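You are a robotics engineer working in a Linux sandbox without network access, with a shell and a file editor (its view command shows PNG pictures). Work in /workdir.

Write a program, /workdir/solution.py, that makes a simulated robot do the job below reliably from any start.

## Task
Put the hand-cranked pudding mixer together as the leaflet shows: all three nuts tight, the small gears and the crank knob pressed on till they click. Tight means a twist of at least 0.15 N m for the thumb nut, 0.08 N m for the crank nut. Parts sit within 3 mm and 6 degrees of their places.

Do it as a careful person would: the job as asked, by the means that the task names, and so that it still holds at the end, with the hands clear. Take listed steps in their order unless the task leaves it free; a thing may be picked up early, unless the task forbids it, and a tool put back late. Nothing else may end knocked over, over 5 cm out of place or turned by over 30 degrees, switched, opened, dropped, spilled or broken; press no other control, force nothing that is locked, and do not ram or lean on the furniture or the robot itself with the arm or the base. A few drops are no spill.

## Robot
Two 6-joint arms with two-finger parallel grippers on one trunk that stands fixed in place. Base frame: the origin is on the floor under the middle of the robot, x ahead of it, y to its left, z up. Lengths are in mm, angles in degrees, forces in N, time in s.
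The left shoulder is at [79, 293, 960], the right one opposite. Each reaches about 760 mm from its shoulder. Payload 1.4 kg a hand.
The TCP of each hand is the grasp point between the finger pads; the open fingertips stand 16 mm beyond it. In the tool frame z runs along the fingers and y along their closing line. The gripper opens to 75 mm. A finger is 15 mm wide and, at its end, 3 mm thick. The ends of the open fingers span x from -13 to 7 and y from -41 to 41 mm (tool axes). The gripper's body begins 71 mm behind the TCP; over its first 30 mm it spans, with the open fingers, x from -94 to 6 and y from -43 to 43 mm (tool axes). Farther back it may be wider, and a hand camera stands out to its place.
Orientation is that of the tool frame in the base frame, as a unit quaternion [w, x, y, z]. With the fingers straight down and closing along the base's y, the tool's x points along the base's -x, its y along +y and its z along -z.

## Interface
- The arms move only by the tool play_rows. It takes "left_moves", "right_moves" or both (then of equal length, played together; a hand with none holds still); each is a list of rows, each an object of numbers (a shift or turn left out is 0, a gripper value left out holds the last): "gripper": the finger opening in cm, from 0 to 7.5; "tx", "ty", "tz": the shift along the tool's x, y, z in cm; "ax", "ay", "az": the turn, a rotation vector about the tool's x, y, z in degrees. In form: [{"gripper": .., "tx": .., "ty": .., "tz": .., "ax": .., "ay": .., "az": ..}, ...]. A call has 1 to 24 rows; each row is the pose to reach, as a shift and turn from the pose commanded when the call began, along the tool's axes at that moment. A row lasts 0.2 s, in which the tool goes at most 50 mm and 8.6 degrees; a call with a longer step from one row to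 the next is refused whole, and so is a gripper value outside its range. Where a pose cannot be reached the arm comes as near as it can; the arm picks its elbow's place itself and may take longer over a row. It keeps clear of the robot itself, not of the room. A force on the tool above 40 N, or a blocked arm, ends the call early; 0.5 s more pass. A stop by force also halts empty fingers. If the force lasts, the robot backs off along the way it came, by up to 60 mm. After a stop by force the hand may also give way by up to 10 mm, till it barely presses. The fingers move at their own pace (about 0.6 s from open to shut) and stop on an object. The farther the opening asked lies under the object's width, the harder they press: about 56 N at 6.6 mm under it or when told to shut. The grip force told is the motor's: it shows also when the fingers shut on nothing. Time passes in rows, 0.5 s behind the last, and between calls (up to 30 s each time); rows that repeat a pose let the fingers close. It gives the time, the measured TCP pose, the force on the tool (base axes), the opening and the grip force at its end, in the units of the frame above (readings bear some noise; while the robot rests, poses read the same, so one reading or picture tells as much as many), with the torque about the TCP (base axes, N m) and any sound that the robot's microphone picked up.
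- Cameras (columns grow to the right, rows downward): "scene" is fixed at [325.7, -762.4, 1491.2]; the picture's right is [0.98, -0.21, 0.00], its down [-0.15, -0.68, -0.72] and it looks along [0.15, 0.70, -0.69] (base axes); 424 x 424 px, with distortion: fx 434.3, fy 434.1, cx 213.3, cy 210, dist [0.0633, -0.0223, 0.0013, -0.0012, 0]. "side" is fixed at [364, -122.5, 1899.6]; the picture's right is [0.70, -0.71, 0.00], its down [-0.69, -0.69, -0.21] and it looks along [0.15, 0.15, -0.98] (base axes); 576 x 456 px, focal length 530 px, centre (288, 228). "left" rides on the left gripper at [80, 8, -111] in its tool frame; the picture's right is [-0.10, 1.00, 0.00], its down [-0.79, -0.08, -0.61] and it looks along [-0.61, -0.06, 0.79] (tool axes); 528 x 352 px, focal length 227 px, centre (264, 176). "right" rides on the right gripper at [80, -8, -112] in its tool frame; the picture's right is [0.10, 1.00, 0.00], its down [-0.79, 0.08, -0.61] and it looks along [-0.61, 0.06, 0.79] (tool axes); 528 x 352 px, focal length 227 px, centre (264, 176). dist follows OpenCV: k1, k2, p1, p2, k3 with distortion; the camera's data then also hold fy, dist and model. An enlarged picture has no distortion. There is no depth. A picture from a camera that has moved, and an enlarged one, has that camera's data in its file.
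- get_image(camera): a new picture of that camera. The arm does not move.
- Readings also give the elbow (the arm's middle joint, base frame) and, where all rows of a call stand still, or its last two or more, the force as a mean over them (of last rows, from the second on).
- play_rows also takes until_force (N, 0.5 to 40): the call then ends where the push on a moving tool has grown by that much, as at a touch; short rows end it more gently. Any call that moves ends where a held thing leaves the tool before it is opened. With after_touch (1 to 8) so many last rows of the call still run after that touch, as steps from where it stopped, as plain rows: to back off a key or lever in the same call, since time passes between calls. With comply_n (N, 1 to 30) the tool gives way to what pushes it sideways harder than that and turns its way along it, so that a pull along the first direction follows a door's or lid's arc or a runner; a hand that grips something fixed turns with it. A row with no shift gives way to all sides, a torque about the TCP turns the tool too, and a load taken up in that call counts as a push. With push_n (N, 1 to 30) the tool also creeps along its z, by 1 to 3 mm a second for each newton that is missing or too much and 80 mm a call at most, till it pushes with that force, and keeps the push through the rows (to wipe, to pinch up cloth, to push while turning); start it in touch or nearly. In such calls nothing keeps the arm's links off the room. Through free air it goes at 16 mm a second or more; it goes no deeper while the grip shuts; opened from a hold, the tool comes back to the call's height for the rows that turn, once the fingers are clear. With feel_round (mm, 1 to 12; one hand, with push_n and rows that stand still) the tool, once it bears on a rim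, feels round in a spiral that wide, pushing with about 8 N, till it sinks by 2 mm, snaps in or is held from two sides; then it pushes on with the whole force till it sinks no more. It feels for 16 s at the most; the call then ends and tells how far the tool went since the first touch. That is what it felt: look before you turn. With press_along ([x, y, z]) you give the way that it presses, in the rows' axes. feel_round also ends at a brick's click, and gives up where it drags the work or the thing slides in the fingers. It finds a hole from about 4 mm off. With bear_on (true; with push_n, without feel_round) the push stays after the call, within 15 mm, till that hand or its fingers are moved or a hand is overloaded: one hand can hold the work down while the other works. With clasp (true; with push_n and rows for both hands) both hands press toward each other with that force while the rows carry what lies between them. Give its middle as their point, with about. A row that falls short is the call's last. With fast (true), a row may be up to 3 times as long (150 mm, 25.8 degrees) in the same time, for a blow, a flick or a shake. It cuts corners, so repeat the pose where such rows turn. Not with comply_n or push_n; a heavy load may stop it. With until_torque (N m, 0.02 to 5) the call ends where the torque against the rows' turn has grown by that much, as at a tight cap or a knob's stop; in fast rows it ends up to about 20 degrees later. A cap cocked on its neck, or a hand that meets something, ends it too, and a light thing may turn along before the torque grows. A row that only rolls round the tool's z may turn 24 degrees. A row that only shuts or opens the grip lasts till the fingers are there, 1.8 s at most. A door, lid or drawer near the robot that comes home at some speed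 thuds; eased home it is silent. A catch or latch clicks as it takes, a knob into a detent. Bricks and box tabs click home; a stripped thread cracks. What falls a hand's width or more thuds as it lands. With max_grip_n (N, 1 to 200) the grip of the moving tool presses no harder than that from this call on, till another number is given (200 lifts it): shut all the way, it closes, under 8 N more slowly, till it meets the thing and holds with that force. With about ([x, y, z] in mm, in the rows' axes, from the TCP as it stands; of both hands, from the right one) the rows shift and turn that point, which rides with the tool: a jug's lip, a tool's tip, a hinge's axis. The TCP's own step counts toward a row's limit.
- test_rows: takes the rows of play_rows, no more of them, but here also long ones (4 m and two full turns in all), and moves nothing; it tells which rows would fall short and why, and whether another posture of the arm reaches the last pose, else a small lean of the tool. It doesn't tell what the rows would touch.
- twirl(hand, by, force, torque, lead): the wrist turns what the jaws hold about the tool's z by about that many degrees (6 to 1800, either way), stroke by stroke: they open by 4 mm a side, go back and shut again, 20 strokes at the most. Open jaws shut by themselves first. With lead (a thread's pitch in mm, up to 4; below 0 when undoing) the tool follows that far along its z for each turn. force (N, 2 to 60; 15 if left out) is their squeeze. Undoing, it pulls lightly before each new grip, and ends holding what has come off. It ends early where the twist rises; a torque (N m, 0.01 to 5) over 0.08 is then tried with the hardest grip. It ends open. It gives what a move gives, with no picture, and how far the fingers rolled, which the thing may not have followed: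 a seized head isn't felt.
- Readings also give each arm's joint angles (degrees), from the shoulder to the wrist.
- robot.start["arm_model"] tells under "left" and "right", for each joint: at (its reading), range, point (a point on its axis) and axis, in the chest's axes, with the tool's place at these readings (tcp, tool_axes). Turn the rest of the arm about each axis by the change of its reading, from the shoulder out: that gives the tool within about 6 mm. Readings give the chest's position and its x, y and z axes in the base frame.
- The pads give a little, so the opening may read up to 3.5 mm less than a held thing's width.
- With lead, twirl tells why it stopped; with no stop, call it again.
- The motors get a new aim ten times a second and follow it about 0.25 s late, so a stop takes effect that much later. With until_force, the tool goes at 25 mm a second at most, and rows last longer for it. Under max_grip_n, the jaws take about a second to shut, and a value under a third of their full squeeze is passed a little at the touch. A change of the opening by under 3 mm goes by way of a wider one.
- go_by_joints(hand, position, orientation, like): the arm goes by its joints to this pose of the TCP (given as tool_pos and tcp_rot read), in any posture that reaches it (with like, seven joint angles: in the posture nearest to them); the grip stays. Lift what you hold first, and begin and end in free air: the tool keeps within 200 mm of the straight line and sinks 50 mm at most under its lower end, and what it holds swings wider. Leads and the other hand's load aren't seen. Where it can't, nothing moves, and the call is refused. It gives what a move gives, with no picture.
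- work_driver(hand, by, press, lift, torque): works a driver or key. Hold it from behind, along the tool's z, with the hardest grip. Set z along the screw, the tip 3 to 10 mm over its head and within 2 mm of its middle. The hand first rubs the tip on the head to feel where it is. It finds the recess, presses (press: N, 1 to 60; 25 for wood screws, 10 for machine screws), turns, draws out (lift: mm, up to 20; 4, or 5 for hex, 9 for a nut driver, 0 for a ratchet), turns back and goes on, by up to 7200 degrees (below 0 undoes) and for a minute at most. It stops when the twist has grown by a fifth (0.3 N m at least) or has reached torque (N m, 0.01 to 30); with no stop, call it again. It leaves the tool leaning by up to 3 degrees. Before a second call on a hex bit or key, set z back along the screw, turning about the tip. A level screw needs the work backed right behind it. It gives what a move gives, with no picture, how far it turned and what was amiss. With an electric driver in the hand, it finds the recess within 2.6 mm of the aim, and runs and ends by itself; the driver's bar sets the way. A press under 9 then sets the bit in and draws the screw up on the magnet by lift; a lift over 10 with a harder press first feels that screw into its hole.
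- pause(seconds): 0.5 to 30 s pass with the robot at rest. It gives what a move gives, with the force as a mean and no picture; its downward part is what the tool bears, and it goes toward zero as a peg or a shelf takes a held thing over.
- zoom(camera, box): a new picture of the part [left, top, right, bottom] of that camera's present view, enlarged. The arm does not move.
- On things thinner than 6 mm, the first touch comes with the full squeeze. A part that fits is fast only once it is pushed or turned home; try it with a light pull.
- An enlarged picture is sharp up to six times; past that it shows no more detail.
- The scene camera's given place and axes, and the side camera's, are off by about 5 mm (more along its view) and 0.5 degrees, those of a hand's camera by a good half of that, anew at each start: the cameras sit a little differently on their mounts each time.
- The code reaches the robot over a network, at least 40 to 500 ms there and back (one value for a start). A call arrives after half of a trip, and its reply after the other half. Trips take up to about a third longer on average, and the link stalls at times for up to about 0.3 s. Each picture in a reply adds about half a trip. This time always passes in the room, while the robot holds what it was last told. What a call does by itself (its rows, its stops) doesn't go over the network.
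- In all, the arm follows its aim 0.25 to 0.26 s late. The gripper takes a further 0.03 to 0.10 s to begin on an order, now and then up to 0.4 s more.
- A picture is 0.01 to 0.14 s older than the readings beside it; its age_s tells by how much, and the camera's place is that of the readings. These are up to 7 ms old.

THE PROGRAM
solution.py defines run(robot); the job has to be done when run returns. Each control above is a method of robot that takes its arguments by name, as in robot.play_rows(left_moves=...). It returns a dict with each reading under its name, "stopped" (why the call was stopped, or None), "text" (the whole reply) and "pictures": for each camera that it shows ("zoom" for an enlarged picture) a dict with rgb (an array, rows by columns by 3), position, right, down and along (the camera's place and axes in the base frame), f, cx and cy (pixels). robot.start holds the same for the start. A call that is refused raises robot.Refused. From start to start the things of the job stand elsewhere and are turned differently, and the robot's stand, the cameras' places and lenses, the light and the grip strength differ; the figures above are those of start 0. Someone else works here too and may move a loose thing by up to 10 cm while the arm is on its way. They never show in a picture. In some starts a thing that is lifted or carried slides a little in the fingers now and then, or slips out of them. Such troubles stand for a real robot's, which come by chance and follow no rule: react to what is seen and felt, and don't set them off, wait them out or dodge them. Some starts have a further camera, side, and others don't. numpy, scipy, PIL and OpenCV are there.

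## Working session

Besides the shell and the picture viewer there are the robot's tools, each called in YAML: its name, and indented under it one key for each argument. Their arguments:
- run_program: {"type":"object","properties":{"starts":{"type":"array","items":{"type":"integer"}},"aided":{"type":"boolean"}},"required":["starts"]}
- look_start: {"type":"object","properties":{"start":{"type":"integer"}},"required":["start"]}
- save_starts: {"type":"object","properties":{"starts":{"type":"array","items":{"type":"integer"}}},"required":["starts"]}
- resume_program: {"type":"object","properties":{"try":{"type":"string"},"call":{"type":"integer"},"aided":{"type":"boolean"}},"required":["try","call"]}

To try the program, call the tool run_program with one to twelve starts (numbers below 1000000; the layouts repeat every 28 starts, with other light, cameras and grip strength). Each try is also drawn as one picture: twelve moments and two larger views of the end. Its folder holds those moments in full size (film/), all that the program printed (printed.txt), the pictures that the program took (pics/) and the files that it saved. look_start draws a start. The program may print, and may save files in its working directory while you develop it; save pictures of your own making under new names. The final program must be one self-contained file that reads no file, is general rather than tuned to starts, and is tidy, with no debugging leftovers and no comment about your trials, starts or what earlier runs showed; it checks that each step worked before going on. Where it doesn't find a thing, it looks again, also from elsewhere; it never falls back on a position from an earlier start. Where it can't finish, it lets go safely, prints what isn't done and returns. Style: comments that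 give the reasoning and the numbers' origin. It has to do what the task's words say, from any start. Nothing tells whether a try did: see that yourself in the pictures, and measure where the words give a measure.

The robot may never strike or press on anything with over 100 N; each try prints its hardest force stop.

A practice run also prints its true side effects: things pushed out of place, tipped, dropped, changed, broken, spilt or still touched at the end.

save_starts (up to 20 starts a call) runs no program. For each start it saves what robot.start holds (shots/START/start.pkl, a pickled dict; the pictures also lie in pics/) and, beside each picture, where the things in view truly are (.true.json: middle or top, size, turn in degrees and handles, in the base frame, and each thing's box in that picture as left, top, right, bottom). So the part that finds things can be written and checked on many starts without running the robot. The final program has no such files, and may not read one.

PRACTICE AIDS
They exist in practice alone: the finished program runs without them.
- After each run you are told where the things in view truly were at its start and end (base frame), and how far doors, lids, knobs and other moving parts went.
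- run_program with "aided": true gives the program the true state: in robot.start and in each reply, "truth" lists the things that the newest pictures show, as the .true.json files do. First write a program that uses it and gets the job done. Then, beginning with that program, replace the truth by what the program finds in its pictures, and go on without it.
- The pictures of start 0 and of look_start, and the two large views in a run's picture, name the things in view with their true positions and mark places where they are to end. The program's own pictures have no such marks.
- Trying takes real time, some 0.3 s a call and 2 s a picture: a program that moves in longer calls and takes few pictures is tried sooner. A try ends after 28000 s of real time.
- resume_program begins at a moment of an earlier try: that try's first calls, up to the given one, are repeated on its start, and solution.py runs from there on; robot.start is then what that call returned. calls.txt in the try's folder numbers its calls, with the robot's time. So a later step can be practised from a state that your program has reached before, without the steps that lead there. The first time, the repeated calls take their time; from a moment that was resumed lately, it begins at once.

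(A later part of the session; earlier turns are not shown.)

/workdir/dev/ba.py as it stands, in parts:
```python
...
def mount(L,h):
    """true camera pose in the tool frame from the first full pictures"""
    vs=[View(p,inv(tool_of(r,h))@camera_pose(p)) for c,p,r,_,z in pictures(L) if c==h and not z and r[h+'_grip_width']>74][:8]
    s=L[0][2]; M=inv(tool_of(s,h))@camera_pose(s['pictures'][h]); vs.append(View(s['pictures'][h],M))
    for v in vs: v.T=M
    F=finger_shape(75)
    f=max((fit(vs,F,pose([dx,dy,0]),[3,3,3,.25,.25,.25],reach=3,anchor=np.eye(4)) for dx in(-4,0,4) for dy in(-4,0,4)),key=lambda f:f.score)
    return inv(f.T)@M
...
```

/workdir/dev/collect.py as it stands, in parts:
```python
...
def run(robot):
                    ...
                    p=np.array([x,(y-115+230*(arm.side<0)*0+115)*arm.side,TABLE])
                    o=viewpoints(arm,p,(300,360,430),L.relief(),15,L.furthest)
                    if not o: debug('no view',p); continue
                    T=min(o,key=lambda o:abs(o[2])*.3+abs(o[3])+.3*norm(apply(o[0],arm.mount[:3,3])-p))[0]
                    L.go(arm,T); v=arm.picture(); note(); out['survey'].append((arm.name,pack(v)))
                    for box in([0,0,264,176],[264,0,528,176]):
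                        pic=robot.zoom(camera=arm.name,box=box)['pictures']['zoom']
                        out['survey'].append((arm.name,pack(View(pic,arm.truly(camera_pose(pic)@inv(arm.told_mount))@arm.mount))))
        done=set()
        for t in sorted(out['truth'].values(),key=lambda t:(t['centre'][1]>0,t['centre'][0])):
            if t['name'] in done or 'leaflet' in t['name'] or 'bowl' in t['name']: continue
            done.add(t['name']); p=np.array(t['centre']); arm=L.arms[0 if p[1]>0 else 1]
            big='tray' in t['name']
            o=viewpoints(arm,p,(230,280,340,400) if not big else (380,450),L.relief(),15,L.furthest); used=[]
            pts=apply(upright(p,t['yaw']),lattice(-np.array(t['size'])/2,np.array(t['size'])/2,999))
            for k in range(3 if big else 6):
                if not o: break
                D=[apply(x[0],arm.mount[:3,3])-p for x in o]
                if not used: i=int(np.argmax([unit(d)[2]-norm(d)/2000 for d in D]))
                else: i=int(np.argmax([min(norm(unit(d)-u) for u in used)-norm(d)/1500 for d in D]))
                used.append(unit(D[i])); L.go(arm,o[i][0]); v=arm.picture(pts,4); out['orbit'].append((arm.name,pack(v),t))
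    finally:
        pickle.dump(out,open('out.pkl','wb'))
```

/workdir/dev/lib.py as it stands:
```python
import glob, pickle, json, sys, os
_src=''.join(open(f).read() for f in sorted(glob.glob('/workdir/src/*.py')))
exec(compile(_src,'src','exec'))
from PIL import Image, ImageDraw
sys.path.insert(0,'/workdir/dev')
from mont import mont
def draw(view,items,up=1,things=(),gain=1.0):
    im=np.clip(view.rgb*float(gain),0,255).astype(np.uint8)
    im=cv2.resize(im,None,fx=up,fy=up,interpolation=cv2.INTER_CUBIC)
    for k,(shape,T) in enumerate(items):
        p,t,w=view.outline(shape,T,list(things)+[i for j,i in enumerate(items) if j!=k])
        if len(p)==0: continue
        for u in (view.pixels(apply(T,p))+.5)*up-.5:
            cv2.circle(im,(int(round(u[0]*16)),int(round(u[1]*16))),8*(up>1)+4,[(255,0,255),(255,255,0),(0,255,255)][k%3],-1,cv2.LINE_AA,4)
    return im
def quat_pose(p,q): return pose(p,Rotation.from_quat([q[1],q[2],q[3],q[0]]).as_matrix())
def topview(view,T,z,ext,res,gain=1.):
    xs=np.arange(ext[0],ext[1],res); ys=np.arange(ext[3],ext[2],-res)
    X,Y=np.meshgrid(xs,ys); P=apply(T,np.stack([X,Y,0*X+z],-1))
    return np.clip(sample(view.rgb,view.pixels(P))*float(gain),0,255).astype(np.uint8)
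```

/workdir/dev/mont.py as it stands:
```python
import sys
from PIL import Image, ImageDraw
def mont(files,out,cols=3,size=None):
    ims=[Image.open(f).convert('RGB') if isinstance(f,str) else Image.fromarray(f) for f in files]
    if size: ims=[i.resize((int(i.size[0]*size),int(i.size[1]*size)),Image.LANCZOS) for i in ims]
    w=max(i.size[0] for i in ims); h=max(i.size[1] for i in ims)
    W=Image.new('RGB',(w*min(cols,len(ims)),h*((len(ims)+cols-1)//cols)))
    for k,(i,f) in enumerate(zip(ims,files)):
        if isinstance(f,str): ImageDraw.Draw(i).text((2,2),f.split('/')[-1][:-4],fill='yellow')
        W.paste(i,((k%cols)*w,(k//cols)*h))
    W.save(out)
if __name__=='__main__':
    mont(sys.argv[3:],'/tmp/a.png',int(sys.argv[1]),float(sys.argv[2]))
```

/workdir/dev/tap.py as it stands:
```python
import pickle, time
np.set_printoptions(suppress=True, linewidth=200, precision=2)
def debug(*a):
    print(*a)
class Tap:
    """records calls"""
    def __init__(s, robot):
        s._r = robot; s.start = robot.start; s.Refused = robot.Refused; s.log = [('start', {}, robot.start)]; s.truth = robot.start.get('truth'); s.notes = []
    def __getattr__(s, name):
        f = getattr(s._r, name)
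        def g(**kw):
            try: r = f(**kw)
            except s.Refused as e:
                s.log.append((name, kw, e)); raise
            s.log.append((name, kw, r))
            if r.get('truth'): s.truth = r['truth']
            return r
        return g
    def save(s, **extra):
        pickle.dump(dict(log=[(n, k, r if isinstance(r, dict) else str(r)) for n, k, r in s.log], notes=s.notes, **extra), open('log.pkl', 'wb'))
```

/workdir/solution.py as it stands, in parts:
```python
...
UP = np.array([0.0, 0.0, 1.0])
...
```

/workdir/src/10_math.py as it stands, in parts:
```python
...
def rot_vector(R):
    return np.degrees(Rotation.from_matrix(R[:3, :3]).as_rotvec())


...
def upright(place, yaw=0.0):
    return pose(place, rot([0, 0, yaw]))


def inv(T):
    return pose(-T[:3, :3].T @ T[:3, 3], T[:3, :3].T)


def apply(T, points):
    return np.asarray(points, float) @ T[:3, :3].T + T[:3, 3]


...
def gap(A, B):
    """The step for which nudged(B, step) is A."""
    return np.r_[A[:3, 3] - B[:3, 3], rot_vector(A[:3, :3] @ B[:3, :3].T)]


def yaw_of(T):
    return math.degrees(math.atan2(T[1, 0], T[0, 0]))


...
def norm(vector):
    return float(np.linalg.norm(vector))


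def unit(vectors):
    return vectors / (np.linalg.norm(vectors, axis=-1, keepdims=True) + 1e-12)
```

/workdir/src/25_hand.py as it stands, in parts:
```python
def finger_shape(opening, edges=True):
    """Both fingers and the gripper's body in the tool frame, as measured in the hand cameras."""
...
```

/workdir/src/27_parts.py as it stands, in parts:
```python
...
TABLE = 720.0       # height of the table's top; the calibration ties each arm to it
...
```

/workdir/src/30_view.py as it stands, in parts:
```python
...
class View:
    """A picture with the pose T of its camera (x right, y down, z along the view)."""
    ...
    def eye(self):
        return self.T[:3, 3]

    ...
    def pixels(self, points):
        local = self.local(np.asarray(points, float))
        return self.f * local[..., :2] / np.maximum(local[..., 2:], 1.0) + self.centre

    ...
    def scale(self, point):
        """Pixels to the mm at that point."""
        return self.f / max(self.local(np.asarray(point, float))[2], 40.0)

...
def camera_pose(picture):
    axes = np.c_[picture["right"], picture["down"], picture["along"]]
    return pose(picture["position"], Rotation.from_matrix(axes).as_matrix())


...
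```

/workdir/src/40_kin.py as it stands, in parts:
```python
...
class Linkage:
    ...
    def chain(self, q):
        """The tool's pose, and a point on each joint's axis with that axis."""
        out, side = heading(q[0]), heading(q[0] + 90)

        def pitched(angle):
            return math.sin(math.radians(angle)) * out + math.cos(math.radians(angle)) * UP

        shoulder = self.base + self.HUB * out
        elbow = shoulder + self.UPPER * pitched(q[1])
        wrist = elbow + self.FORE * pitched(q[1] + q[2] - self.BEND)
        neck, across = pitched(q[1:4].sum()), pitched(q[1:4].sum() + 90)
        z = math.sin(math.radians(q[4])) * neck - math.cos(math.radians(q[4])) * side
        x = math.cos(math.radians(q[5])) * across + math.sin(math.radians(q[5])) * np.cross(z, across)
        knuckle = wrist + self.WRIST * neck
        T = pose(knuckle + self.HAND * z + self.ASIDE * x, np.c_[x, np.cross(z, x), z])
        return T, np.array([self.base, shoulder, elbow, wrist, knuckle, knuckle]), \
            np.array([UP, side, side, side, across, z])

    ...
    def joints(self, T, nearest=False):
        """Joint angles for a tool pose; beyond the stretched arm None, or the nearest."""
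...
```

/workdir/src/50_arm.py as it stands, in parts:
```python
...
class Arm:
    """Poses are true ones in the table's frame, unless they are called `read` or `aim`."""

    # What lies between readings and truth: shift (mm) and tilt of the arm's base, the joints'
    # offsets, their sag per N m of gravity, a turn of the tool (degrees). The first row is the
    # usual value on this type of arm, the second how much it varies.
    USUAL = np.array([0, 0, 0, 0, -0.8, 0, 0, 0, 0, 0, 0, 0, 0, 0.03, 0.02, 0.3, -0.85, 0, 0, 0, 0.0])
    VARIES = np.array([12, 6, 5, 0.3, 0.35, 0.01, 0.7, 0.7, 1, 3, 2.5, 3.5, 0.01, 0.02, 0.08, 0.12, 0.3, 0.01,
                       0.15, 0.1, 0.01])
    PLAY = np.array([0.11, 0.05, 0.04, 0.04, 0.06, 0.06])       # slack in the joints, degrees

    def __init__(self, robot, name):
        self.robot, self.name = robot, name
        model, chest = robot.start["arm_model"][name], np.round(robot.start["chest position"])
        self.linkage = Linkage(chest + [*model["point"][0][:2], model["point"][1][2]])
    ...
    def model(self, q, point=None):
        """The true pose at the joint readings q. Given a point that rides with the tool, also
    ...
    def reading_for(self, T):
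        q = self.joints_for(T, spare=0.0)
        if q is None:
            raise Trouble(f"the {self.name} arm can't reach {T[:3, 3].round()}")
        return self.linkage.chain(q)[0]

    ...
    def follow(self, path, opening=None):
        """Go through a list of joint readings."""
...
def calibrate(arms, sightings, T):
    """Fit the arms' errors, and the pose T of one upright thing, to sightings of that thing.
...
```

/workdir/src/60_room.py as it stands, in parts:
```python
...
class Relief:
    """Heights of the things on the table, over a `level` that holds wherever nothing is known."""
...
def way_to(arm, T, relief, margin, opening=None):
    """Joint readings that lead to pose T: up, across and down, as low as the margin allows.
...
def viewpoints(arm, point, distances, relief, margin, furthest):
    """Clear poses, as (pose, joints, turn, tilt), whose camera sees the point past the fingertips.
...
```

run_program:
  starts: [0,2,13,15]
  aided: true

```text
start 0: the program crashed; ended at 18 s after 12 calls; force stops 0; side effects: none; picture: runs/009_start0/film.png
truly, at the start (base frame, mm): mixer bowl middle [646.0, 94.0, 776.0], turned -92.0 degrees; wire beater middle [671.0, -197.0, 776.0], turned -117.0 degrees; wire beater middle [458.0, -96.0, 776.0], turned 52.0 degrees; gear bridge middle [445.0, 408.0, 751.0], turned -85.0 degrees; large gear middle [659.0, -105.0, 741.0], turned 22.0 degrees; gear cover middle [532.0, -217.0, 735.0], turned 47.0 degrees; crank arm middle [508.0, -391.0, 731.0], turned 119.0 degrees; splash lid middle [539.0, 448.0, 738.0], turned -85.0 degrees; splash lid middle [637.0, 457.0, 738.0], turned -85.0 degrees; small gear middle [419.0, 126.0, 728.0], turned 82.0 degrees; small gear middle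 [491.0, 91.0, 728.0], turned 157.0 degrees; thumb nut middle [404.0, -22.0, 727.0], turned 54.0 degrees; thumb nut middle [740.0, -190.0, 727.0], turned 170.0 degrees; crank nut middle [462.0, 227.0, 726.0], turned -29.0 degrees; crank knob middle [513.0, 164.0, 738.0], turned -24.0 degrees; grey lid tray middle [550.0, 417.0, 726.0], turned -85.0 degrees
truly, at the end (base frame, mm): mixer bowl middle [646.0, 94.0, 776.0], turned -92.0 degrees; wire beater middle [671.0, -197.0, 776.0], turned -117.0 degrees; wire beater middle [458.0, -96.0, 776.0], turned 52.0 degrees; gear bridge middle [445.0, 408.0, 751.0], turned -85.0 degrees; large gear middle [659.0, -105.0, 741.0], turned 22.0 degrees; gear cover middle [532.0, -217.0, 735.0], turned 47.0 degrees; crank arm middle [508.0, -391.0, 731.0], turned 119.0 degrees; splash lid middle [539.0, 448.0, 738.0], turned -85.0 degrees; splash lid middle [637.0, 457.0, 738.0], turned -85.0 degrees; small gear middle [419.0, 126.0, 728.0], turned 82.0 degrees; small gear middle [491.0, 91.0, 728.0], turned 157.0 degrees; thumb nut middle [404.0, -22.0, 727.0], turned 54.0 degrees; thumb nut middle [740.0, -190.0, 727.0], turned 170.0 degrees; crank nut middle [462.0, 227.0, 726.0], turned -29.0 degrees; crank knob middle [513.0, 164.0, 738.0], turned -24.0 degrees; grey gear tray middle [548.0, -196.0, 732.0], turned -90.0 degrees
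cal left [-20.  41.  69.  40.  90.  -1.] 0.82 [650.1  90.1 721.1]
mount 0.92 [ 1.79  2.18 -6.12  0.07 -0.3   0.19]
cal left [-48.  52.  51.  64. 139. -79.] 0.77 [619.3  69.6 693.9]
Traceback (most recent call last):
  File "solution.py", line 1060, in run
    L=Lookout(robot); note(); t0=time.time(); L.learn_arms(); debug(time.time()-t0); note()
                                              ~~~~~~~~~~~~^^
  File "solution.py", line 999, in learn_arms
    T, q, _, _ = max(options, key=lambda o: min(norm((o[1] - q) * [2, 1, 1, 1, 1, 0.5]) for q in used))
                 ~~~^^^^^^^^^^^^^^^^^^^^^^^^^^^^^^^^^^^^^^^^^^^^^^^^^^^^^^^^^^^^^^^^^^^^^^^^^^^^^^^^^^^
ValueError: max() iterable argument is empty

start 2: the program crashed; ended at 79 s after 38 calls; force stops 0; side effects: none; picture: runs/009_start2/film.png
truly, at the start (base frame, mm): mixer bowl middle [549.0, 99.0, 776.0], turned -90.0 degrees; wire beater middle [616.0, -82.0, 772.0], turned -59.0 degrees; wire beater middle [322.0, -326.0, 776.0], turned -131.0 degrees; gear bridge middle [382.0, 428.0, 751.0], turned -85.0 degrees; large gear middle [673.0, -215.0, 737.0], turned -26.0 degrees; gear cover middle [442.0, -217.0, 735.0], turned 117.0 degrees; crank arm middle [591.0, -408.0, 731.0], turned -11.0 degrees; splash lid middle [476.0, 469.0, 738.0], turned -85.0 degrees; splash lid middle [574.0, 477.0, 738.0], turned -85.0 degrees; small gear middle [280.0, -150.0, 728.0], turned 27.0 degrees; small gear middle [375.0, 66.0, 728.0], turned -178.0 degrees; thumb nut middle [570.0, -307.0, 731.0], turned -76.0 degrees; thumb nut middle [308.0, -41.0, 727.0], turned 119.0 degrees; crank nut middle [304.0, 227.0, 726.0], turned 118.0 degrees; crank knob middle [383.0, 146.0, 738.0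], turned -130.0 degrees; grey gear tray middle [448.0, -196.0, 732.0], turned -90.0 degrees
truly, at the end (base frame, mm): mixer bowl middle [549.0, 99.0, 776.0], turned -90.0 degrees; wire beater middle [616.0, -82.0, 772.0], turned -59.0 degrees; wire beater middle [322.0, -326.0, 776.0], turned -131.0 degrees; gear bridge middle [382.0, 428.0, 751.0], turned -85.0 degrees; large gear middle [673.0, -215.0, 737.0], turned -26.0 degrees; gear cover middle [442.0, -217.0, 735.0], turned 117.0 degrees; crank arm middle [591.0, -408.0, 731.0], turned -11.0 degrees; splash lid middle [476.0, 469.0, 738.0], turned -85.0 degrees; splash lid middle [574.0, 477.0, 738.0], turned -85.0 degrees; small gear middle [280.0, -150.0, 728.0], turned 27.0 degrees; small gear middle [375.0, 66.0, 728.0], turned -178.0 degrees; thumb nut middle [570.0, -307.0, 731.0], turned -76.0 degrees; thumb nut middle [308.0, -41.0, 727.0], turned 119.0 degrees; crank nut middle [304.0, 227.0, 726.0], turned 118.0 degrees; crank knob middle [383.0, 146.0, 738.0], turned -130.0 degrees; mixer leaflet middle [812.0, 146.0, 853.0], turned -87.0 degrees
cal left [-23.  41.  60.  64.  90.  -1.] 0.79 [547.6  90.2 724.7]
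mount 0.93 [-1.14  4.1   0.59 -0.05  0.18  0.23]
cal left [-27. -20. 141.  10. 141. -23.] 0.11 [522.   28.4 726. ]
cal left [-47.  31.  62.  72. 168. -91.] 0.09 [484.7 134.9 698.5]
cal left [10. 25. 88. 58. 94. 62.] 0.13 [586.4 121.2 676.2]
cal left [  1.  -6. 128.  21. 106.  19.] 0.14 [579.8  78.4 725.4]
cal left [-35.  20.  92.  38. 156. -53.] 0.1 [531.5 117.7 724.2]
cal left [-16.  17.  96.  36. 123.   9.] 0.11 [561.6  95.6 731.1]
cal left [-25.  26.  62.  73. 139. -22.] 0.09 [598.6  10.2 719.8]
cal left [-19.  45.  46.  77. 127.  34.] 0.15 [526.2 147.1 708.7]
cal left [ -9.  31.  76.  56. 112.  41.] 0.12 [497.9 124.2 685.4]
cal left [-26.  -1. 107.  40. 140. -22.] 0.06 [543.7  36.7 778.9]
cal left [-32.  32.  51.  79. 147. -52.] 0.11 [508.7 165.1 694.4]
cal left [-19.  29.  57.  77. 131.   9.] 0.15 [522.   82.4 705.2]
cal left [ -2.  26.  71.  69. 111.  50.] 0.2 [468.5 120.5 688.4]
cal left [-40.  35.  67.  59. 166. -83.] 0.1 [507.7  77.2 704. ]
Traceback (most recent call last):
  File "solution.py", line 1060, in run
    L=Lookout(robot); note(); t0=time.time(); L.learn_arms(); debug(time.time()-t0); note()
                                              ~~~~~~~~~~~~^^
  File "solution.py", line 995, in learn_arms
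    raise Trouble(f"the {arm.name} hand's camera does not find the bowl")
<run_path>.Trouble: the left hand's camera does not find the bowl

start 13: the program crashed; ended at 19 s after 12 calls; force stops 0; side effects: none; picture: runs/009_start13/film.png
truly, at the start (base frame, mm): mixer bowl middle [580.0, 7.0, 776.0], turned -94.0 degrees; wire beater middle [624.0, -183.0, 776.0], turned 81.0 degrees; wire beater middle [625.0, -373.0, 776.0], turned 39.0 degrees; gear bridge middle [409.0, 324.0, 751.0], turned -88.0 degrees; large gear middle [407.0, -18.0, 737.0], turned -76.0 degrees; gear cover middle [498.0, -251.0, 735.0], turned -90.0 degrees; crank arm middle [363.0, -454.0, 731.0], turned -5.0 degrees; splash lid middle [505.0, 360.0, 738.0], turned -88.0 degrees; splash lid middle [603.0, 364.0, 738.0], turned -88.0 degrees; small gear middle [366.0, -89.0, 728.0], turned -119.0 degrees; small gear middle [413.0, -177.0, 732.0], turned -2.0 degrees; thumb nut middle [482.0, -355.0, 731.0], turned -95.0 degrees; thumb nut middle [314.0, -382.0, 727.0], turned -32.0 degrees; crank nut middle [318.0, 175.0, 726.0], turned 91.0 degrees; crank knob middle [400.0, 125.0, 738.0], turned 155.0 degrees; grey gear tray middle [498.0, -296.0, 732.0], turned -90.0 degrees
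truly, at the end (base frame, mm): mixer bowl middle [580.0, 7.0, 776.0], turned -94.0 degrees; wire beater middle [624.0, -183.0, 776.0], turned 81.0 degrees; wire beater middle [625.0, -373.0, 776.0], turned 39.0 degrees; gear bridge middle [409.0, 324.0, 751.0], turned -88.0 degrees; large gear middle [407.0, -18.0, 737.0], turned -76.0 degrees; gear cover middle [498.0, -251.0, 735.0], turned -90.0 degrees; crank arm middle [363.0, -454.0, 731.0], turned -5.0 degrees; splash lid middle [505.0, 360.0, 738.0], turned -88.0 degrees; splash lid middle [603.0, 364.0, 738.0], turned -88.0 degrees; small gear middle [366.0, -89.0, 728.0], turned -119.0 degrees; small gear middle [413.0, -177.0, 732.0], turned -2.0 degrees; thumb nut middle [482.0, -355.0, 731.0], turned -95.0 degrees; thumb nut middle [314.0, -382.0, 727.0], turned -32.0 degrees; crank nut middle [318.0, 175.0, 726.0], turned 91.0 degrees; crank knob middle [400.0, 125.0, 738.0], turned 155.0 degrees; grey gear tray middle [498.0, -296.0, 732.0], turned -90.0 degrees
cal left [-30.  32.  84.  35.  90.  -1.] 0.78 [572.1  13.4 714.6]
mount 0.86 [-3.61  0.4   1.4   0.14  0.1   0.24]
cal left [-59.  47.  58.  65. 137. -79.] 0.77 [566.1  -3.3 695.9]
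Traceback (most recent call last):
  File "solution.py", line 1060, in run
    L=Lookout(robot); note(); t0=time.time(); L.learn_arms(); debug(time.time()-t0); note()
                                              ~~~~~~~~~~~~^^
  File "solution.py", line 999, in learn_arms
    T, q, _, _ = max(options, key=lambda o: min(norm((o[1] - q) * [2, 1, 1, 1, 1, 0.5]) for q in used))
                 ~~~^^^^^^^^^^^^^^^^^^^^^^^^^^^^^^^^^^^^^^^^^^^^^^^^^^^^^^^^^^^^^^^^^^^^^^^^^^^^^^^^^^^
ValueError: max() iterable argument is empty

start 15: the program crashed; ended at 70 s after 37 calls; force stops 0; side effects: none; picture: runs/009_start15/film.png
truly, at the start (base frame, mm): mixer bowl middle [553.0, 47.0, 776.0], turned -89.0 degrees; wire beater middle [383.0, -345.0, 776.0], turned -42.0 degrees; wire beater middle [417.0, -270.0, 776.0], turned -123.0 degrees; gear bridge middle [328.0, 351.0, 751.0], turned -92.0 degrees; large gear middle [672.0, -269.0, 737.0], turned 113.0 degrees; gear cover middle [361.0, -53.0, 731.0], turned 7.0 degrees; crank arm middle [444.0, -170.0, 735.0], turned 47.0 degrees; splash lid middle [426.0, 380.0, 738.0], turned -92.0 degrees; splash lid middle [524.0, 376.0, 738.0], turned -92.0 degrees; small gear middle [276.0, -328.0, 728.0], turned 10.0 degrees; small gear middle [566.0, -412.0, 728.0], turned -37.0 degrees; thumb nut middle [251.0, -227.0, 727.0], turned -135.0 degrees; thumb nut middle [490.0, -410.0, 727.0], turned -158.0 degrees; crank nut middle [665.0, 358.0, 726.0], turned -19.0 degrees; crank knob middle [627.0, 304.0, 738.0], turned -101.0 degrees; grey gear tray middle [448.0, -246.0, 732.0], turned -90.0 degrees
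truly, at the end (base frame, mm): mixer bowl middle [553.0, 47.0, 776.0], turned -89.0 degrees; wire beater middle [383.0, -345.0, 776.0], turned -42.0 degrees; wire beater middle [417.0, -270.0, 776.0], turned -123.0 degrees; gear bridge middle [328.0, 351.0, 751.0], turned -92.0 degrees; large gear middle [672.0, -269.0, 737.0], turned 113.0 degrees; gear cover middle [361.0, -53.0, 731.0], turned 7.0 degrees; crank arm middle [444.0, -170.0, 735.0], turned 47.0 degrees; splash lid middle [426.0, 380.0, 738.0], turned -92.0 degrees; splash lid middle [524.0, 376.0, 738.0], turned -92.0 degrees; small gear middle [276.0, -328.0, 728.0], turned 10.0 degrees; small gear middle [566.0, -412.0, 728.0], turned -37.0 degrees; thumb nut middle [251.0, -227.0, 727.0], turned -135.0 degrees; thumb nut middle [490.0, -410.0, 727.0], turned -158.0 degrees; crank nut middle [665.0, 358.0, 726.0], turned -19.0 degrees; crank knob middle [627.0, 304.0, 738.0], turned -101.0 degrees; grey lid tray middle [433.0, 348.0, 726.0], turned -92.0 degrees
cal left [-27.  50.  45.  70.  90.  -1.] 0.78 [566.3  19.7 734.2]
mount 0.95 [ 2.76  2.72 -0.6   0.16  0.15 -0.01]
cal left [-55.   3. 122.  18. 152. -50.] 0.2 [515.5  -7.6 703.2]
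cal left [ -7.  -0. 125.  16.  87.  29.] 0.23 [574.5  30.8 770.2]
cal left [-51.  37.  57.  70. 147. -78.] 0.23 [519.  -32.6 687.8]
cal left [ 2. 29. 85. 54. 74. 70.] 0.21 [562.6  56.  710.4]
cal left [-31.  20.  97.  28. 119. -11.] 0.17 [505.1  33.6 708.4]
cal left [-32. -13. 138.   4. 120. -11.] 0.19 [492.6   7.7 674.2]
cal left [-16.  37.  70.  54.  92.  51.] 0.16 [511.3  69.9 693.8]
cal left [-34.  50.  41.  71. 126. -37.] 0.22 [569.    8.1 747.9]
cal left [-45.  14.  92.  45. 137. -45.] 0.19 [523.8 -27.3 726.4]
cal left [-53.  36.  82.  41. 162. -76.] 0.19 [493.4  23.3 688.7]
cal left [-17.  11.  96.  44. 101.  25.] 0.16 [511.1  27.8 732.7]
cal left [-25.  37.  48.  77. 111.  20.] 0.18 [553.8  73.4 672. ]
cal left [-16.  14. 119.   4.  92.  20.] 0.17 [546.7  57.5 704.7]
cal left [-7. 32. 89. 37. 76. 57.] 0.18 [473.8  14.5 769.8]
Traceback (most recent call last):
  File "solution.py", line 1060, in run
    L=Lookout(robot); note(); t0=time.time(); L.learn_arms(); debug(time.time()-t0); note()
                                              ~~~~~~~~~~~~^^
  File "solution.py", line 995, in learn_arms
    raise Trouble(f"the {arm.name} hand's camera does not find the bowl")
<run_path>.Trouble: the left hand's camera does not find the bowl
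```

```bash
cd /workdir; sed -i 's/np.array(\[UP, side, side, side, across, z\])/np.array([UP, side, side, side, -across, z])/' src/40_kin.py; sed -i 's/0.3, -0.85, 0, 0, 0, 0.0/0.3, 0.85, 0, 0, 0, 0.0/' src/50_arm.py
python3 - <<'E'
p='/workdir/dev/tap.py'; s=open(p).read()
s=s.replace("    print(*a)\n","    with open('debug.txt','a') as f: print(*a,file=f)\n"); open(p,'w').write(s)
E
cat > /tmp/m.py <<'E'
exec(open('/workdir/dev/lib.py').read())
np.set_printoptions(suppress=True,linewidth=250,precision=2)
G=pickle.load(open('/tmp/cal3.pkl','rb'))
class R: pass
for s in (2,5,8,9,10,15):
    r=R(); r.start=pickle.load(open(f'shots/{s}/start.pkl','rb')); arms=[Arm(r,'left'),Arm(r,'right')]
    S=[];rest=[]
    for a in arms:
        g=[x for x in G if x['s']==s and x['h']==a.name]; a.mount=g[0]['M']
        for k,x in enumerate(g):
            (S if k%4==0 else rest).append((a,a.linkage.joints(x['read']),x['Z'],9*np.linalg.inv(x['info']+.01*np.eye(6))))
    a,q,Z,_=S[0]; T=a.model(q)@a.mount@Z; T=upright([*T[:2,3],720],yaw_of(T))
    T,mis=calibrate(arms,S,T)
    E=np.array([gap(a.model(q)@a.mount@Z,T) for a,q,Z,_ in rest])
    print(s,T[:2,3]-g[0]['truth']['centre'][:2],np.array(mis),np.sqrt((E**2).mean(0)),np.sqrt(np.diag(S[0][3])))
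E
python3 /tmp/m.py
```

```text
2 [-6.45  5.42] [0.26 0.42 0.3  0.37 0.78 0.35 0.45 0.41 0.41 0.52 0.46 0.38] [0.63 1.2  0.53 0.08 0.06 0.14] [0.15 0.12 0.31 0.06 0.13 0.07]
5 [-0.45  0.45] [0.55 0.8  0.83 0.66 0.23 0.36 0.47 0.61 0.64 0.69 0.53 0.44] [0.81 0.91 0.41 0.07 0.07 0.11] [0.11 0.12 0.25 0.06 0.16 0.06]
8 [ 2.76 -0.81] [0.64 0.6  0.79 0.98 0.41 0.42 0.68 0.56 0.62 0.53 0.54 0.43] [0.71 1.35 0.42 0.07 0.06 0.17] [0.13 0.1  0.29 0.06 0.21 0.07]
9 [-3.29  0.48] [0.51 0.55 1.14 0.51 0.75 0.52 0.32 0.91 0.47 0.96 0.38 0.42] [0.94 1.05 0.79 0.08 0.08 0.12] [0.14 0.11 0.24 0.1  0.12 0.06]
10 [ 1.08 -2.17] [0.41 0.37 0.23 0.75 0.41 0.69 0.33 0.39 0.78 0.47 0.37 0.41] [0.98 1.21 0.56 0.07 0.06 0.16] [0.11 0.1  0.23 0.08 0.1  0.06]
15 [-2.75  5.16] [0.99 0.67 0.66 0.47 0.57 0.74 1.39 0.88 0.63 0.6  0.47 1.18] [1.11 1.7  0.79 0.15 0.1  0.16] [0.1  0.11 0.25 0.12 0.13 0.08]
```

```bash
cd /workdir; python3 - <<'E'
p='/workdir/dev/collect.py'; s=open(p).read()
s=s.replace("p=np.array(t['centre']); arm","p=np.array(t['centre'])+off; arm").replace("        done=set()\n","        done=set(); off=L.bowl.T[:3,3]+56*UP-[t for t in out['truth'].values() if 'bowl' in t['name']][0]['centre']; out['off']=off\n")
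open(p,'w').write(s)
E
cat src/*.py dev/tap.py dev/collect.py > solution.py; python3 -c "import solution"
```

```text
(no output)
```

run_program:
  starts: [0,15]
  aided: true

```text
start 0: the program ran to its end; ended at 562 s after 322 calls; force stops 0; side effects: none; picture: runs/010_start0/film.png
truly, at the start (base frame, mm): mixer bowl middle [646.0, 94.0, 776.0], turned -92.0 degrees; wire beater middle [671.0, -197.0, 776.0], turned -117.0 degrees; wire beater middle [458.0, -96.0, 776.0], turned 52.0 degrees; gear bridge middle [445.0, 408.0, 751.0], turned -85.0 degrees; large gear middle [659.0, -105.0, 741.0], turned 22.0 degrees; gear cover middle [532.0, -217.0, 735.0], turned 47.0 degrees; crank arm middle [508.0, -391.0, 731.0], turned 119.0 degrees; splash lid middle [539.0, 448.0, 738.0], turned -85.0 degrees; splash lid middle [637.0, 457.0, 738.0], turned -85.0 degrees; small gear middle [419.0, 126.0, 728.0], turned 82.0 degrees; small gear middle [491.0, 91.0, 728.0], turned 157.0 degrees; thumb nut middle [404.0, -22.0, 727.0], turned 54.0 degrees; thumb nut middle [740.0, -190.0, 727.0], turned 170.0 degrees; crank nut middle [462.0, 227.0, 726.0], turned -29.0 degrees; crank knob middle [513.0, 164.0, 738.0], turned -24.0 degrees; grey lid tray middle [550.0, 417.0, 726.0], turned -85.0 degrees
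truly, at the end (base frame, mm): mixer bowl middle [646.0, 94.0, 776.0], turned -92.0 degrees; wire beater middle [671.0, -197.0, 776.0], turned -117.0 degrees; wire beater middle [458.0, -96.0, 776.0], turned 52.0 degrees; gear bridge middle [445.0, 408.0, 751.0], turned -85.0 degrees; large gear middle [659.0, -105.0, 741.0], turned 22.0 degrees; gear cover middle [532.0, -217.0, 735.0], turned 47.0 degrees; crank arm middle [508.0, -391.0, 731.0], turned 119.0 degrees; splash lid middle [539.0, 448.0, 738.0], turned -85.0 degrees; splash lid middle [637.0, 457.0, 738.0], turned -85.0 degrees; small gear middle [419.0, 126.0, 728.0], turned 82.0 degrees; small gear middle [491.0, 91.0, 728.0], turned 157.0 degrees; thumb nut middle [404.0, -22.0, 727.0], turned 54.0 degrees; thumb nut middle [740.0, -190.0, 727.0], turned 170.0 degrees; crank nut middle [462.0, 227.0, 726.0], turned -29.0 degrees; crank knob middle [513.0, 164.0, 738.0], turned -24.0 degrees; grey lid tray middle [550.0, 417.0, 726.0], turned -85.0 degrees

start 15: the program crashed; ended at 350 s after 223 calls; force stops 1, the hardest at 46 N; side effects: hw tray right is still touched; picture: runs/010_start15/film.png
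truly, at the start (base frame, mm): mixer bowl middle [553.0, 47.0, 776.0], turned -89.0 degrees; wire beater middle [383.0, -345.0, 776.0], turned -42.0 degrees; wire beater middle [417.0, -270.0, 776.0], turned -123.0 degrees; gear bridge middle [328.0, 351.0, 751.0], turned -92.0 degrees; large gear middle [672.0, -269.0, 737.0], turned 113.0 degrees; gear cover middle [361.0, -53.0, 731.0], turned 7.0 degrees; crank arm middle [444.0, -170.0, 735.0], turned 47.0 degrees; splash lid middle [426.0, 380.0, 738.0], turned -92.0 degrees; splash lid middle [524.0, 376.0, 738.0], turned -92.0 degrees; small gear middle [276.0, -328.0, 728.0], turned 10.0 degrees; small gear middle [566.0, -412.0, 728.0], turned -37.0 degrees; thumb nut middle [251.0, -227.0, 727.0], turned -135.0 degrees; thumb nut middle [490.0, -410.0, 727.0], turned -158.0 degrees; crank nut middle [665.0, 358.0, 726.0], turned -19.0 degrees; crank knob middle [627.0, 304.0, 738.0], turned -101.0 degrees; grey gear tray middle [448.0, -246.0, 732.0], turned -90.0 degrees
truly, at the end (base frame, mm): mixer bowl middle [553.0, 47.0, 776.0], turned -89.0 degrees; wire beater middle [436.0, -396.0, 744.0], turned 99.0 degrees; wire beater middle [438.0, -225.0, 743.0], turned 137.0 degrees; gear bridge middle [328.0, 351.0, 751.0], turned -92.0 degrees; large gear middle [672.0, -269.0, 737.0], turned 113.0 degrees; gear cover middle [361.0, -53.0, 731.0], turned 7.0 degrees; crank arm middle [444.0, -170.0, 735.0], turned 47.0 degrees; splash lid middle [426.0, 380.0, 738.0], turned -92.0 degrees; splash lid middle [524.0, 376.0, 738.0], turned -92.0 degrees; small gear middle [276.0, -328.0, 728.0], turned 10.0 degrees; small gear middle [566.0, -412.0, 728.0], turned -37.0 degrees; thumb nut middle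 [251.0, -227.0, 727.0], turned -135.0 degrees; thumb nut middle [490.0, -410.0, 727.0], turned -157.0 degrees; crank nut middle [665.0, 358.0, 726.0], turned -19.0 degrees; crank knob middle [627.0, 304.0, 738.0], turned -101.0 degrees; grey gear tray middle [448.0, -246.0, 732.0], turned -90.0 degrees
Traceback (most recent call last):
  File "solution.py", line 1085, in run
    used.append(unit(D[i])); L.go(arm,o[i][0]); v=arm.picture(pts,4); out['orbit'].append((arm.name,pack(v),t))
                             ~~~~^^^^^^^^^^^^^
  File "solution.py", line 941, in go
    arm.follow(way_to(arm, T, self.relief([arm.held]), 15, opening), opening)
    ~~~~~~~~~~^^^^^^^^^^^^^^^^^^^^^^^^^^^^^^^^^^^^^^^^^^^^^^^^^^^^^^^^^^^^^^^
  File "solution.py", line 718, in follow
    raise Trouble(f"the {self.name} arm was stopped on its way: {stopped}")
<run_path>.Trouble: the right arm was stopped on its way: stopped in row 24 (right hand): the force on the tool passed its limit at 46 N (the readings are from after the stop); the commanded pose is now the measured one
```

```bash
cd /workdir; cat runs/010_start*/debug.txt
```

```text
cal left [-20.  41.  69.  40.  90.  -1.] 0.81 [650.1  90.9 720.4]
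mount 0.91 [ 1.74  2.32 -5.84  0.09 -0.28  0.23]
cal left [-46.  52.  50.  65. 133. -73.] 0.78 [647.9  95.4 726. ]
cal left [ 7. 46. 61. 59. 47. 69.] 0.77 [641.9  93.2 720.1]
cal left [-21.   7. 123.   4.  91.  -4.] 0.76 [640.3  92.3 719. ]
cal left [ -2.  17. 110.  17.  62.  31.] 0.79 [641.8  92.7 719.3]
cal left [-39.  19. 106.  19. 120. -38.] 0.75 [641.9  92.5 719.8]
mount 0.86 [ 2.72  2.54 -5.98  0.12 -0.44  0.38]
[-0.    0.   -1.83  0.06 -0.73  0.   -0.    0.03 -0.05  0.59 -0.74  2.52  0.    0.04  0.03  0.32  0.81 -0.   -0.18  0.   -0.  ] [0.6 0.4 0.6 0.4 0.4 0.4] [642.   92.3 720. ]
cal right [35. 45. 50. 55. 90.  1.] 0.8 [647.4  76.3 710.5]
mount 0.93 [-0.41 -0.79 -0.53  0.02  0.   -0.27]
cal right [35. 26. 99. 13. 88. -1.] 0.77 [647.5  98.3 719.6]
cal right [50. 37. 79. 29. 60. 31.] 0.76 [649.5  97.9 719.7]
cal right [ 19.  35.  83.  27. 115. -32.] 0.76 [650.   99.1 720.2]
cal right [35. 51. 39. 62. 88. -0.] 0.8 [651.   98.  720.6]
cal right [35. 26. 99. 12. 87. -0.] 0.77 [649.7 100.6 720.2]
mount 0.93 [-0.24 -0.87 -1.05 -0.06  0.01 -0.35]
[-6.03 -0.36 -1.74 -0.09 -0.48 -0.   -0.44  0.04 -0.62 -2.03  2.28  0.88  0.    0.03 -0.01  0.31  0.9  -0.   -0.02  0.05 -0.  ] [0.6 0.4 0.6 0.4 0.4 0.4 0.3 0.4 0.4 0.4 0.6 0.4] [650.4  99.4 720. ]
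43.9720675945282
cal left [-27.  50.  45.  70.  90.  -1.] 0.78 [566.   19.2 734.7]
mount 0.96 [ 2.8   2.75 -0.57  0.14  0.13 -0.01]
cal left [-31. -11. 139.   2.  91.  -2.] 0.74 [534.1  41.9 722.1]
cal left [ 4. 30. 86. 52. 43. 84.] 0.76 [535.7  50.3 717.6]
cal left [-60.  34.  79.  55. 132. -74.] 0.73 [534.4  47.2 719.1]
cal left [ -5.   0. 127.  15.  56.  43.] 0.75 [536.1  49.  719.9]
cal left [-38.  27.  89.  34. 104. -26.] 0.77 [534.9  48.8 719.4]
mount 0.91 [ 3.2   2.86 -0.88  0.13  0.17 -0.04]
[ 0.   -0.   -8.13 -0.05 -0.84  0.    0.   -0.3  -0.28  5.12  1.71 -5.13  0.    0.05  0.01  0.35  0.57 -0.   -0.   -0.02 -0.  ] [1.1 1.2 0.5 0.6 0.6 0.9] [535.7  48.  720. ]
cal right [37. 31. 84. 34. 90.  1.] 0.71 [551.4  35.2 709.5]
mount 0.95 [-0.46 -3.19 -2.28 -0.18  0.31 -0.14]
cal right [  7.  46.  62.  64. 134. -76.] 0.66 [550.1  52.5 719.8]
cal right [63. 49. 56. 66. 46. 71.] 0.71 [550.   52.8 720.3]
cal right [ 16.  16. 111.  20. 119. -37.] 0.67 [551.1  53.  720.3]
cal right [ 55.  17. 109.  21.  60.  34.] 0.72 [550.3  53.4 719.7]
cal right [ 36.   6. 126.   7.  89.  -1.] 0.7 [550.8  52.2 720. ]
mount 0.93 [-0.42 -3.06 -2.44 -0.17  0.32 -0.21]
[-13.2   -0.51   0.5   -0.1   -0.92   0.     0.06   0.09   0.21  -3.18   0.82   1.89   0.     0.04  -0.     0.25   0.73   0.     0.02  -0.01   0.  ] [1.1 1.2 0.5 0.6 0.6 0.9 0.6 0.3 0.4 0.5 0.5 0.5] [550.7  52.  720. ]
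50.77826237678528
```

```bash
cd /workdir; tail -4 runs/010_start15/calls.txt | cut -c1-2500; ls runs/010_start15 runs/010_start15/film
```

```text
220 342.1 s play_rows
221 343.9 s play_rows
222 344.0 s zoom
223 349.7 s play_rows
runs/010_start15:
calls.txt
debug.txt
film
film.png
out.pkl
pics
printed.txt
solution.py

runs/010_start15/film:
00_0s.png
01_16s.png
02_44s.png
03_62s.png
04_82s.png
05_111s.png
06_133s.png
07_168s.png
08_205s.png
09_247s.png
10_309s.png
11_350s.png
```

View /workdir/runs/010_start15/film.png

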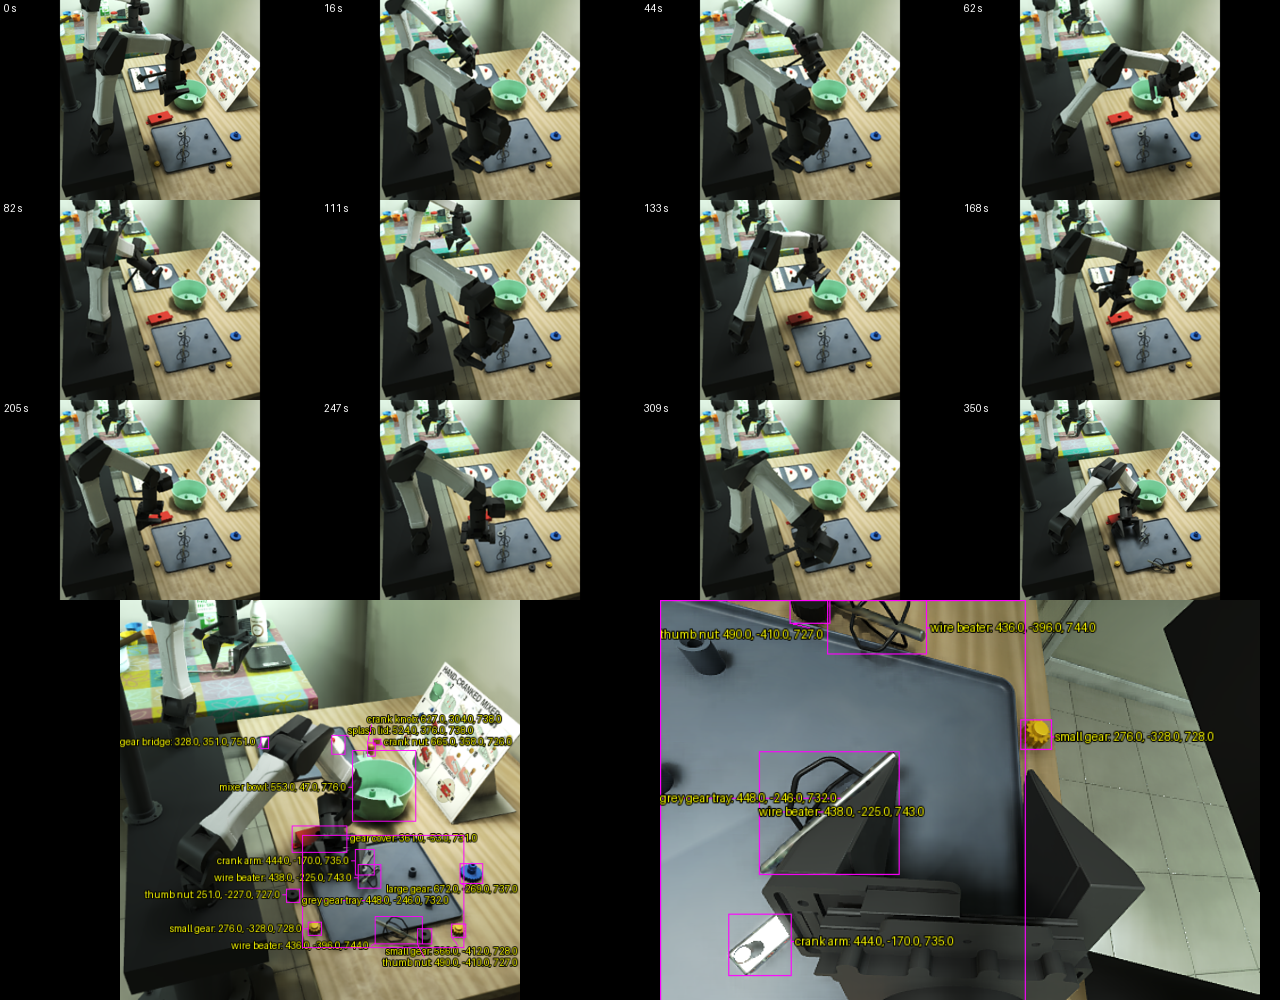

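```bash
cd /workdir; cat > /tmp/m.py <<'E'
exec(open('/workdir/dev/lib.py').read())
np.set_printoptions(suppress=True,linewidth=250,precision=1)
out=pickle.load(open('runs/010_start15/out.pkl','rb'))
class R: pass
r=R(); r.start=pickle.load(open(f'shots/15/start.pkl','rb')); a=Arm(r,'right'); a.mount=out['mount']['right']
a.errors=np.array([-13.2,-.51,.5,-.1,-.92,0,.06,.09,.21,-3.18,.82,1.89,0,.04,0,.25,.73,0,.02,-.01,0])
O=[o for o in out['orbit'] if o[2] is out['orbit'][-1][2]]; t=O[0][2]; print(t['name'],len(O)); p=np.array(t['centre'])+out['off']
rel=Relief([],TABLE+125); big='tray' in t['name']
o=viewpoints(a,p,(230,280,340,400) if not big else (380,450),rel,15,650)
used=[unit(x[1]['position']-p) for x in O]; D=[apply(x[0],a.mount[:3,3])-p for x in o]
i=int(np.argmax([min(norm(unit(d)-u) for u in used)-norm(d)/1500 for d in D]))
a.aim=a.read=a.reading_for(camera_pose(O[-1][1])@inv(a.mount)); path=way_to(a,o[i][0],rel,15); print(path[0],path[-1])
def play(aims,op=None):
    for k,x in enumerate(aims[:26]): s=inv(a.aim)@x; print(k+1,x[:3,3],rot_vector(s),round(norm(rot_vector(s))))
a.play=play; a.follow(path)
E
python3 /tmp/m.py | sed -n '1,3p;18,30p'
```

```text
wire beater 6
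[  5.4  12.7 121.6  51.7  62.3 -19.8] [  1.5  22.3  91.9  74.2  75.  107.4]
1 [ 299.7 -365.6  899.1] [-0.4 -0.   3.6] 4
16 [ 327.5 -320.7  910.9] [-5.8  2.7 58.1] 58
17 [ 330.7 -318.1  910.6] [-6.1  3.  61.7] 62
18 [ 333.9 -315.4  910.4] [-6.4  3.4 65.4] 66
19 [ 337.4 -313.   910.2] [-6.7  3.9 69. ] 69
20 [ 340.9 -310.6  910.1] [-7.   4.3 72.6] 73
21 [ 344.6 -308.4  910. ] [-7.2  4.8 76.2] 77
22 [ 348.3 -306.2  910. ] [-7.5  5.3 79.9] 80
23 [ 352.2 -304.3  910. ] [-7.7  5.8 83.5] 84
24 [ 356.1 -302.4  910. ] [-7.9  6.3 87.1] 88
25 [ 360.2 -300.8  910.2] [-8.1  6.9 90.7] 91
26 [ 364.3 -299.2  910.3] [-8.3  7.5 94.3] 95
```

```bash
cd /workdir; python3 - <<'E'
s=open('/tmp/m.py').read()
s=s.replace("t=O[0][2];","t=[t for t in out['truth'].values() if 'crank arm' in t['name']][0];").replace("i=int(np.argmax([min(norm(unit(d)-u) for u in used)-norm(d)/1500 for d in D]))","i=int(np.argmax([unit(d)[2]-norm(d)/2000 for d in D]))")
s+="\nprint([(x[2]['name'],x[1]['position']) for x in out['orbit'][-8:]])"
open('/tmp/m.py','w').write(s)
E
python3 /tmp/m.py | sed -n '1,3p;20,32p'; ls runs/010_start15/pics | tail -3; cat runs/010_start15/pics/$(ls runs/010_start15/pics | grep json | tail -1) | head -c 600
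```

```text
crank arm 6
[  5.4  12.7 121.6  51.7  62.3 -19.8] [ 32.7  45.6  67.2  77.6  76.5 -62.9]
1 [ 313.1 -359.2  919.1] [-0.5 -0.8 -4.4] 5
18 [ 435.7 -150.5  885.7] [ -4.1 -11.3 -69.8] 71
19 [ 435.7 -150.5  885.7] [ -4.1 -11.3 -69.8] 71
[('gear cover', array([ 276.4, -223.9, 1009.7])), ('gear cover', array([ 442.2, -223.6, 1009.9])), ('wire beater', array([ 376.8, -314.9, 1055.4])), ('wire beater', array([ 154. , -548.7,  920.1])), ('wire beater', array([ 125. , -315.1, 1018.3])), ('wire beater', array([ 275.5, -154.1,  915.9])), ('wire beater', array([ 396.7, -444.4, 1013.1])), ('wire beater', array([ 227.8, -349.4,  997.7]))]
253_zoom.png
256_zoom.json
256_zoom.png
{"position": [237.5, -352.0, 1001.7], "right": [-0.5435, 0.7525, -0.3718], "down": [0.6929, 0.6522, 0.3073], "along": [0.4739, -0.0906, -0.876], "f": 919.5, "cx": 223.5, "cy": 52.6, "age_s": 0.037}
```

```bash
cd /workdir; cat > /tmp/m.py <<'E'
exec(open('/workdir/dev/lib.py').read())
np.set_printoptions(suppress=True,linewidth=250,precision=0)
for s in(15,0):
  out=pickle.load(open(f'runs/010_start{s}/out.pkl','rb')); L=[]
  for h,p,t in out['orbit']:
    T=camera_pose(p)@inv(out['mount'][h]); d=apply(inv(T),np.array(t['centre'])+out['off'])-out['mount'][h][:3,3]
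    L.append(int(norm(np.cross(d,[-.34,0,.94]))))
  print(L)
E
python3 /tmp/m.py
```

```text
[4, 1, 2, 2, 0, 1, 1, 2, 4, 0, 3, 0, 1, 5, 1, 2, 2, 3, 2, 3, 114, 116, 106, 112]
[1, 1, 2, 3, 0, 3, 0, 3, 2, 2, 2, 2, 2, 2, 2, 1, 1, 4, 1, 1, 3, 2, 3, 0, 2, 3, 4, 2, 3, 1, 2, 2, 4, 3, 3, 0, 0, 2, 1, 1, 3, 3, 2, 1, 2, 1, 2, 3, 1, 0, 2, 1, 0, 4, 2, 2, 2, 3, 0, 1, 2, 2, 1, 3, 4, 2]
```

```bash
cd /workdir; cat > dev/orb.py <<'E'
exec(open('/workdir/dev/lib.py').read()); exec(open('/workdir/dev/ba.py').read())
np.set_printoptions(suppress=True,linewidth=250,precision=2)
def orbits(name,runs=None):
    """[(truth pose, [views])]"""
    res=[]
    for f in sorted(glob.glob('/workdir/runs/*/out.pkl')):
        if runs and not any(r in f for r in runs): continue
        out=pickle.load(open(f,'rb'))
        if not isinstance(out,dict) or 'off' not in out: continue
        O=[o for o in out['orbit'] if o[2]['name']==name]
        if not O: continue
        t=O[0][2]; T=upright([*(np.array(t['centre'])+out['off'])[:2],t['foot_top_z'][0]],t['yaw'])
        vs=[View(p,None,[(finger_shape(75,False),inv(out['mount'][h]))]) for h,p,_ in O]
        res.append((T,vs,t))
    return res
def upr(v,im):
    """turn the picture so that up is up"""
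    return im[::-1,::-1] if v.T[2,1]>0 else im
def bright(im):
    im=im.astype(np.float32); g=230/max(np.percentile(im,98),40)
    return (255*np.clip(im*g/255,0,1)**.75).astype(np.uint8)
def sheet(ims,cols,path='/tmp/a.png',scale=1.):
    ims=[cv2.resize(np.ascontiguousarray(i),None,fx=scale,fy=scale,interpolation=cv2.INTER_AREA if scale<1 else cv2.INTER_CUBIC) for i in ims]
    h=max(i.shape[0] for i in ims); w=max(i.shape[1] for i in ims); rows=-(-len(ims)//cols); S=np.zeros((rows*h,cols*w,3),np.uint8)
    for k,i in enumerate(ims): S[k//cols*h:,k%cols*w:][:i.shape[0],:i.shape[1]]=i
    Image.fromarray(S).save(path)
def crop(v,im,T,r,h,size=260,up=1):
    c=(v.pixels(apply(T,[0,0,h/2]))+.5)*up; s=v.scale(T[:3,3])*math.hypot(r,h/2)*1.1*up; k=size/2/s
    return upr(v,cv2.warpAffine(im,np.array([[k,0,size/2-k*c[0]],[0,k,size/2-k*c[1]]]),(size,size),flags=cv2.INTER_CUBIC))
E
cat > /tmp/m.py <<'E'
exec(open('/workdir/dev/orb.py').read())
ims=[]
for n in('small gear','thumb nut','crank nut','crank knob','large gear'):
    T,vs,t=orbits(n,['010_start0'])[0]; print(n,[round(v.scale(T[:3,3]),1) for v in vs])
    ims+=[bright(crop(v,v.rgb,T,t['size'][0]/2,t['size'][2],240)) for v in vs]
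sheet(ims,6)
E
python3 /tmp/m.py
```

```text
small gear [np.float64(4.1), np.float64(4.2), np.float64(4.2), np.float64(4.2), np.float64(4.1), np.float64(4.1)]
thumb nut [np.float64(4.9), np.float64(4.1), np.float64(4.1), np.float64(4.1), np.float64(4.9), np.float64(5.0)]
crank nut [np.float64(4.2), np.float64(4.1), np.float64(4.1), np.float64(4.2), np.float64(4.1), np.float64(4.1)]
crank knob [np.float64(4.8), np.float64(3.5), np.float64(3.5), np.float64(4.1), np.float64(4.1), np.float64(4.1)]
large gear [np.float64(4.1), np.float64(3.5), np.float64(3.5), np.float64(3.5), np.float64(3.5), np.float64(4.1)]
```

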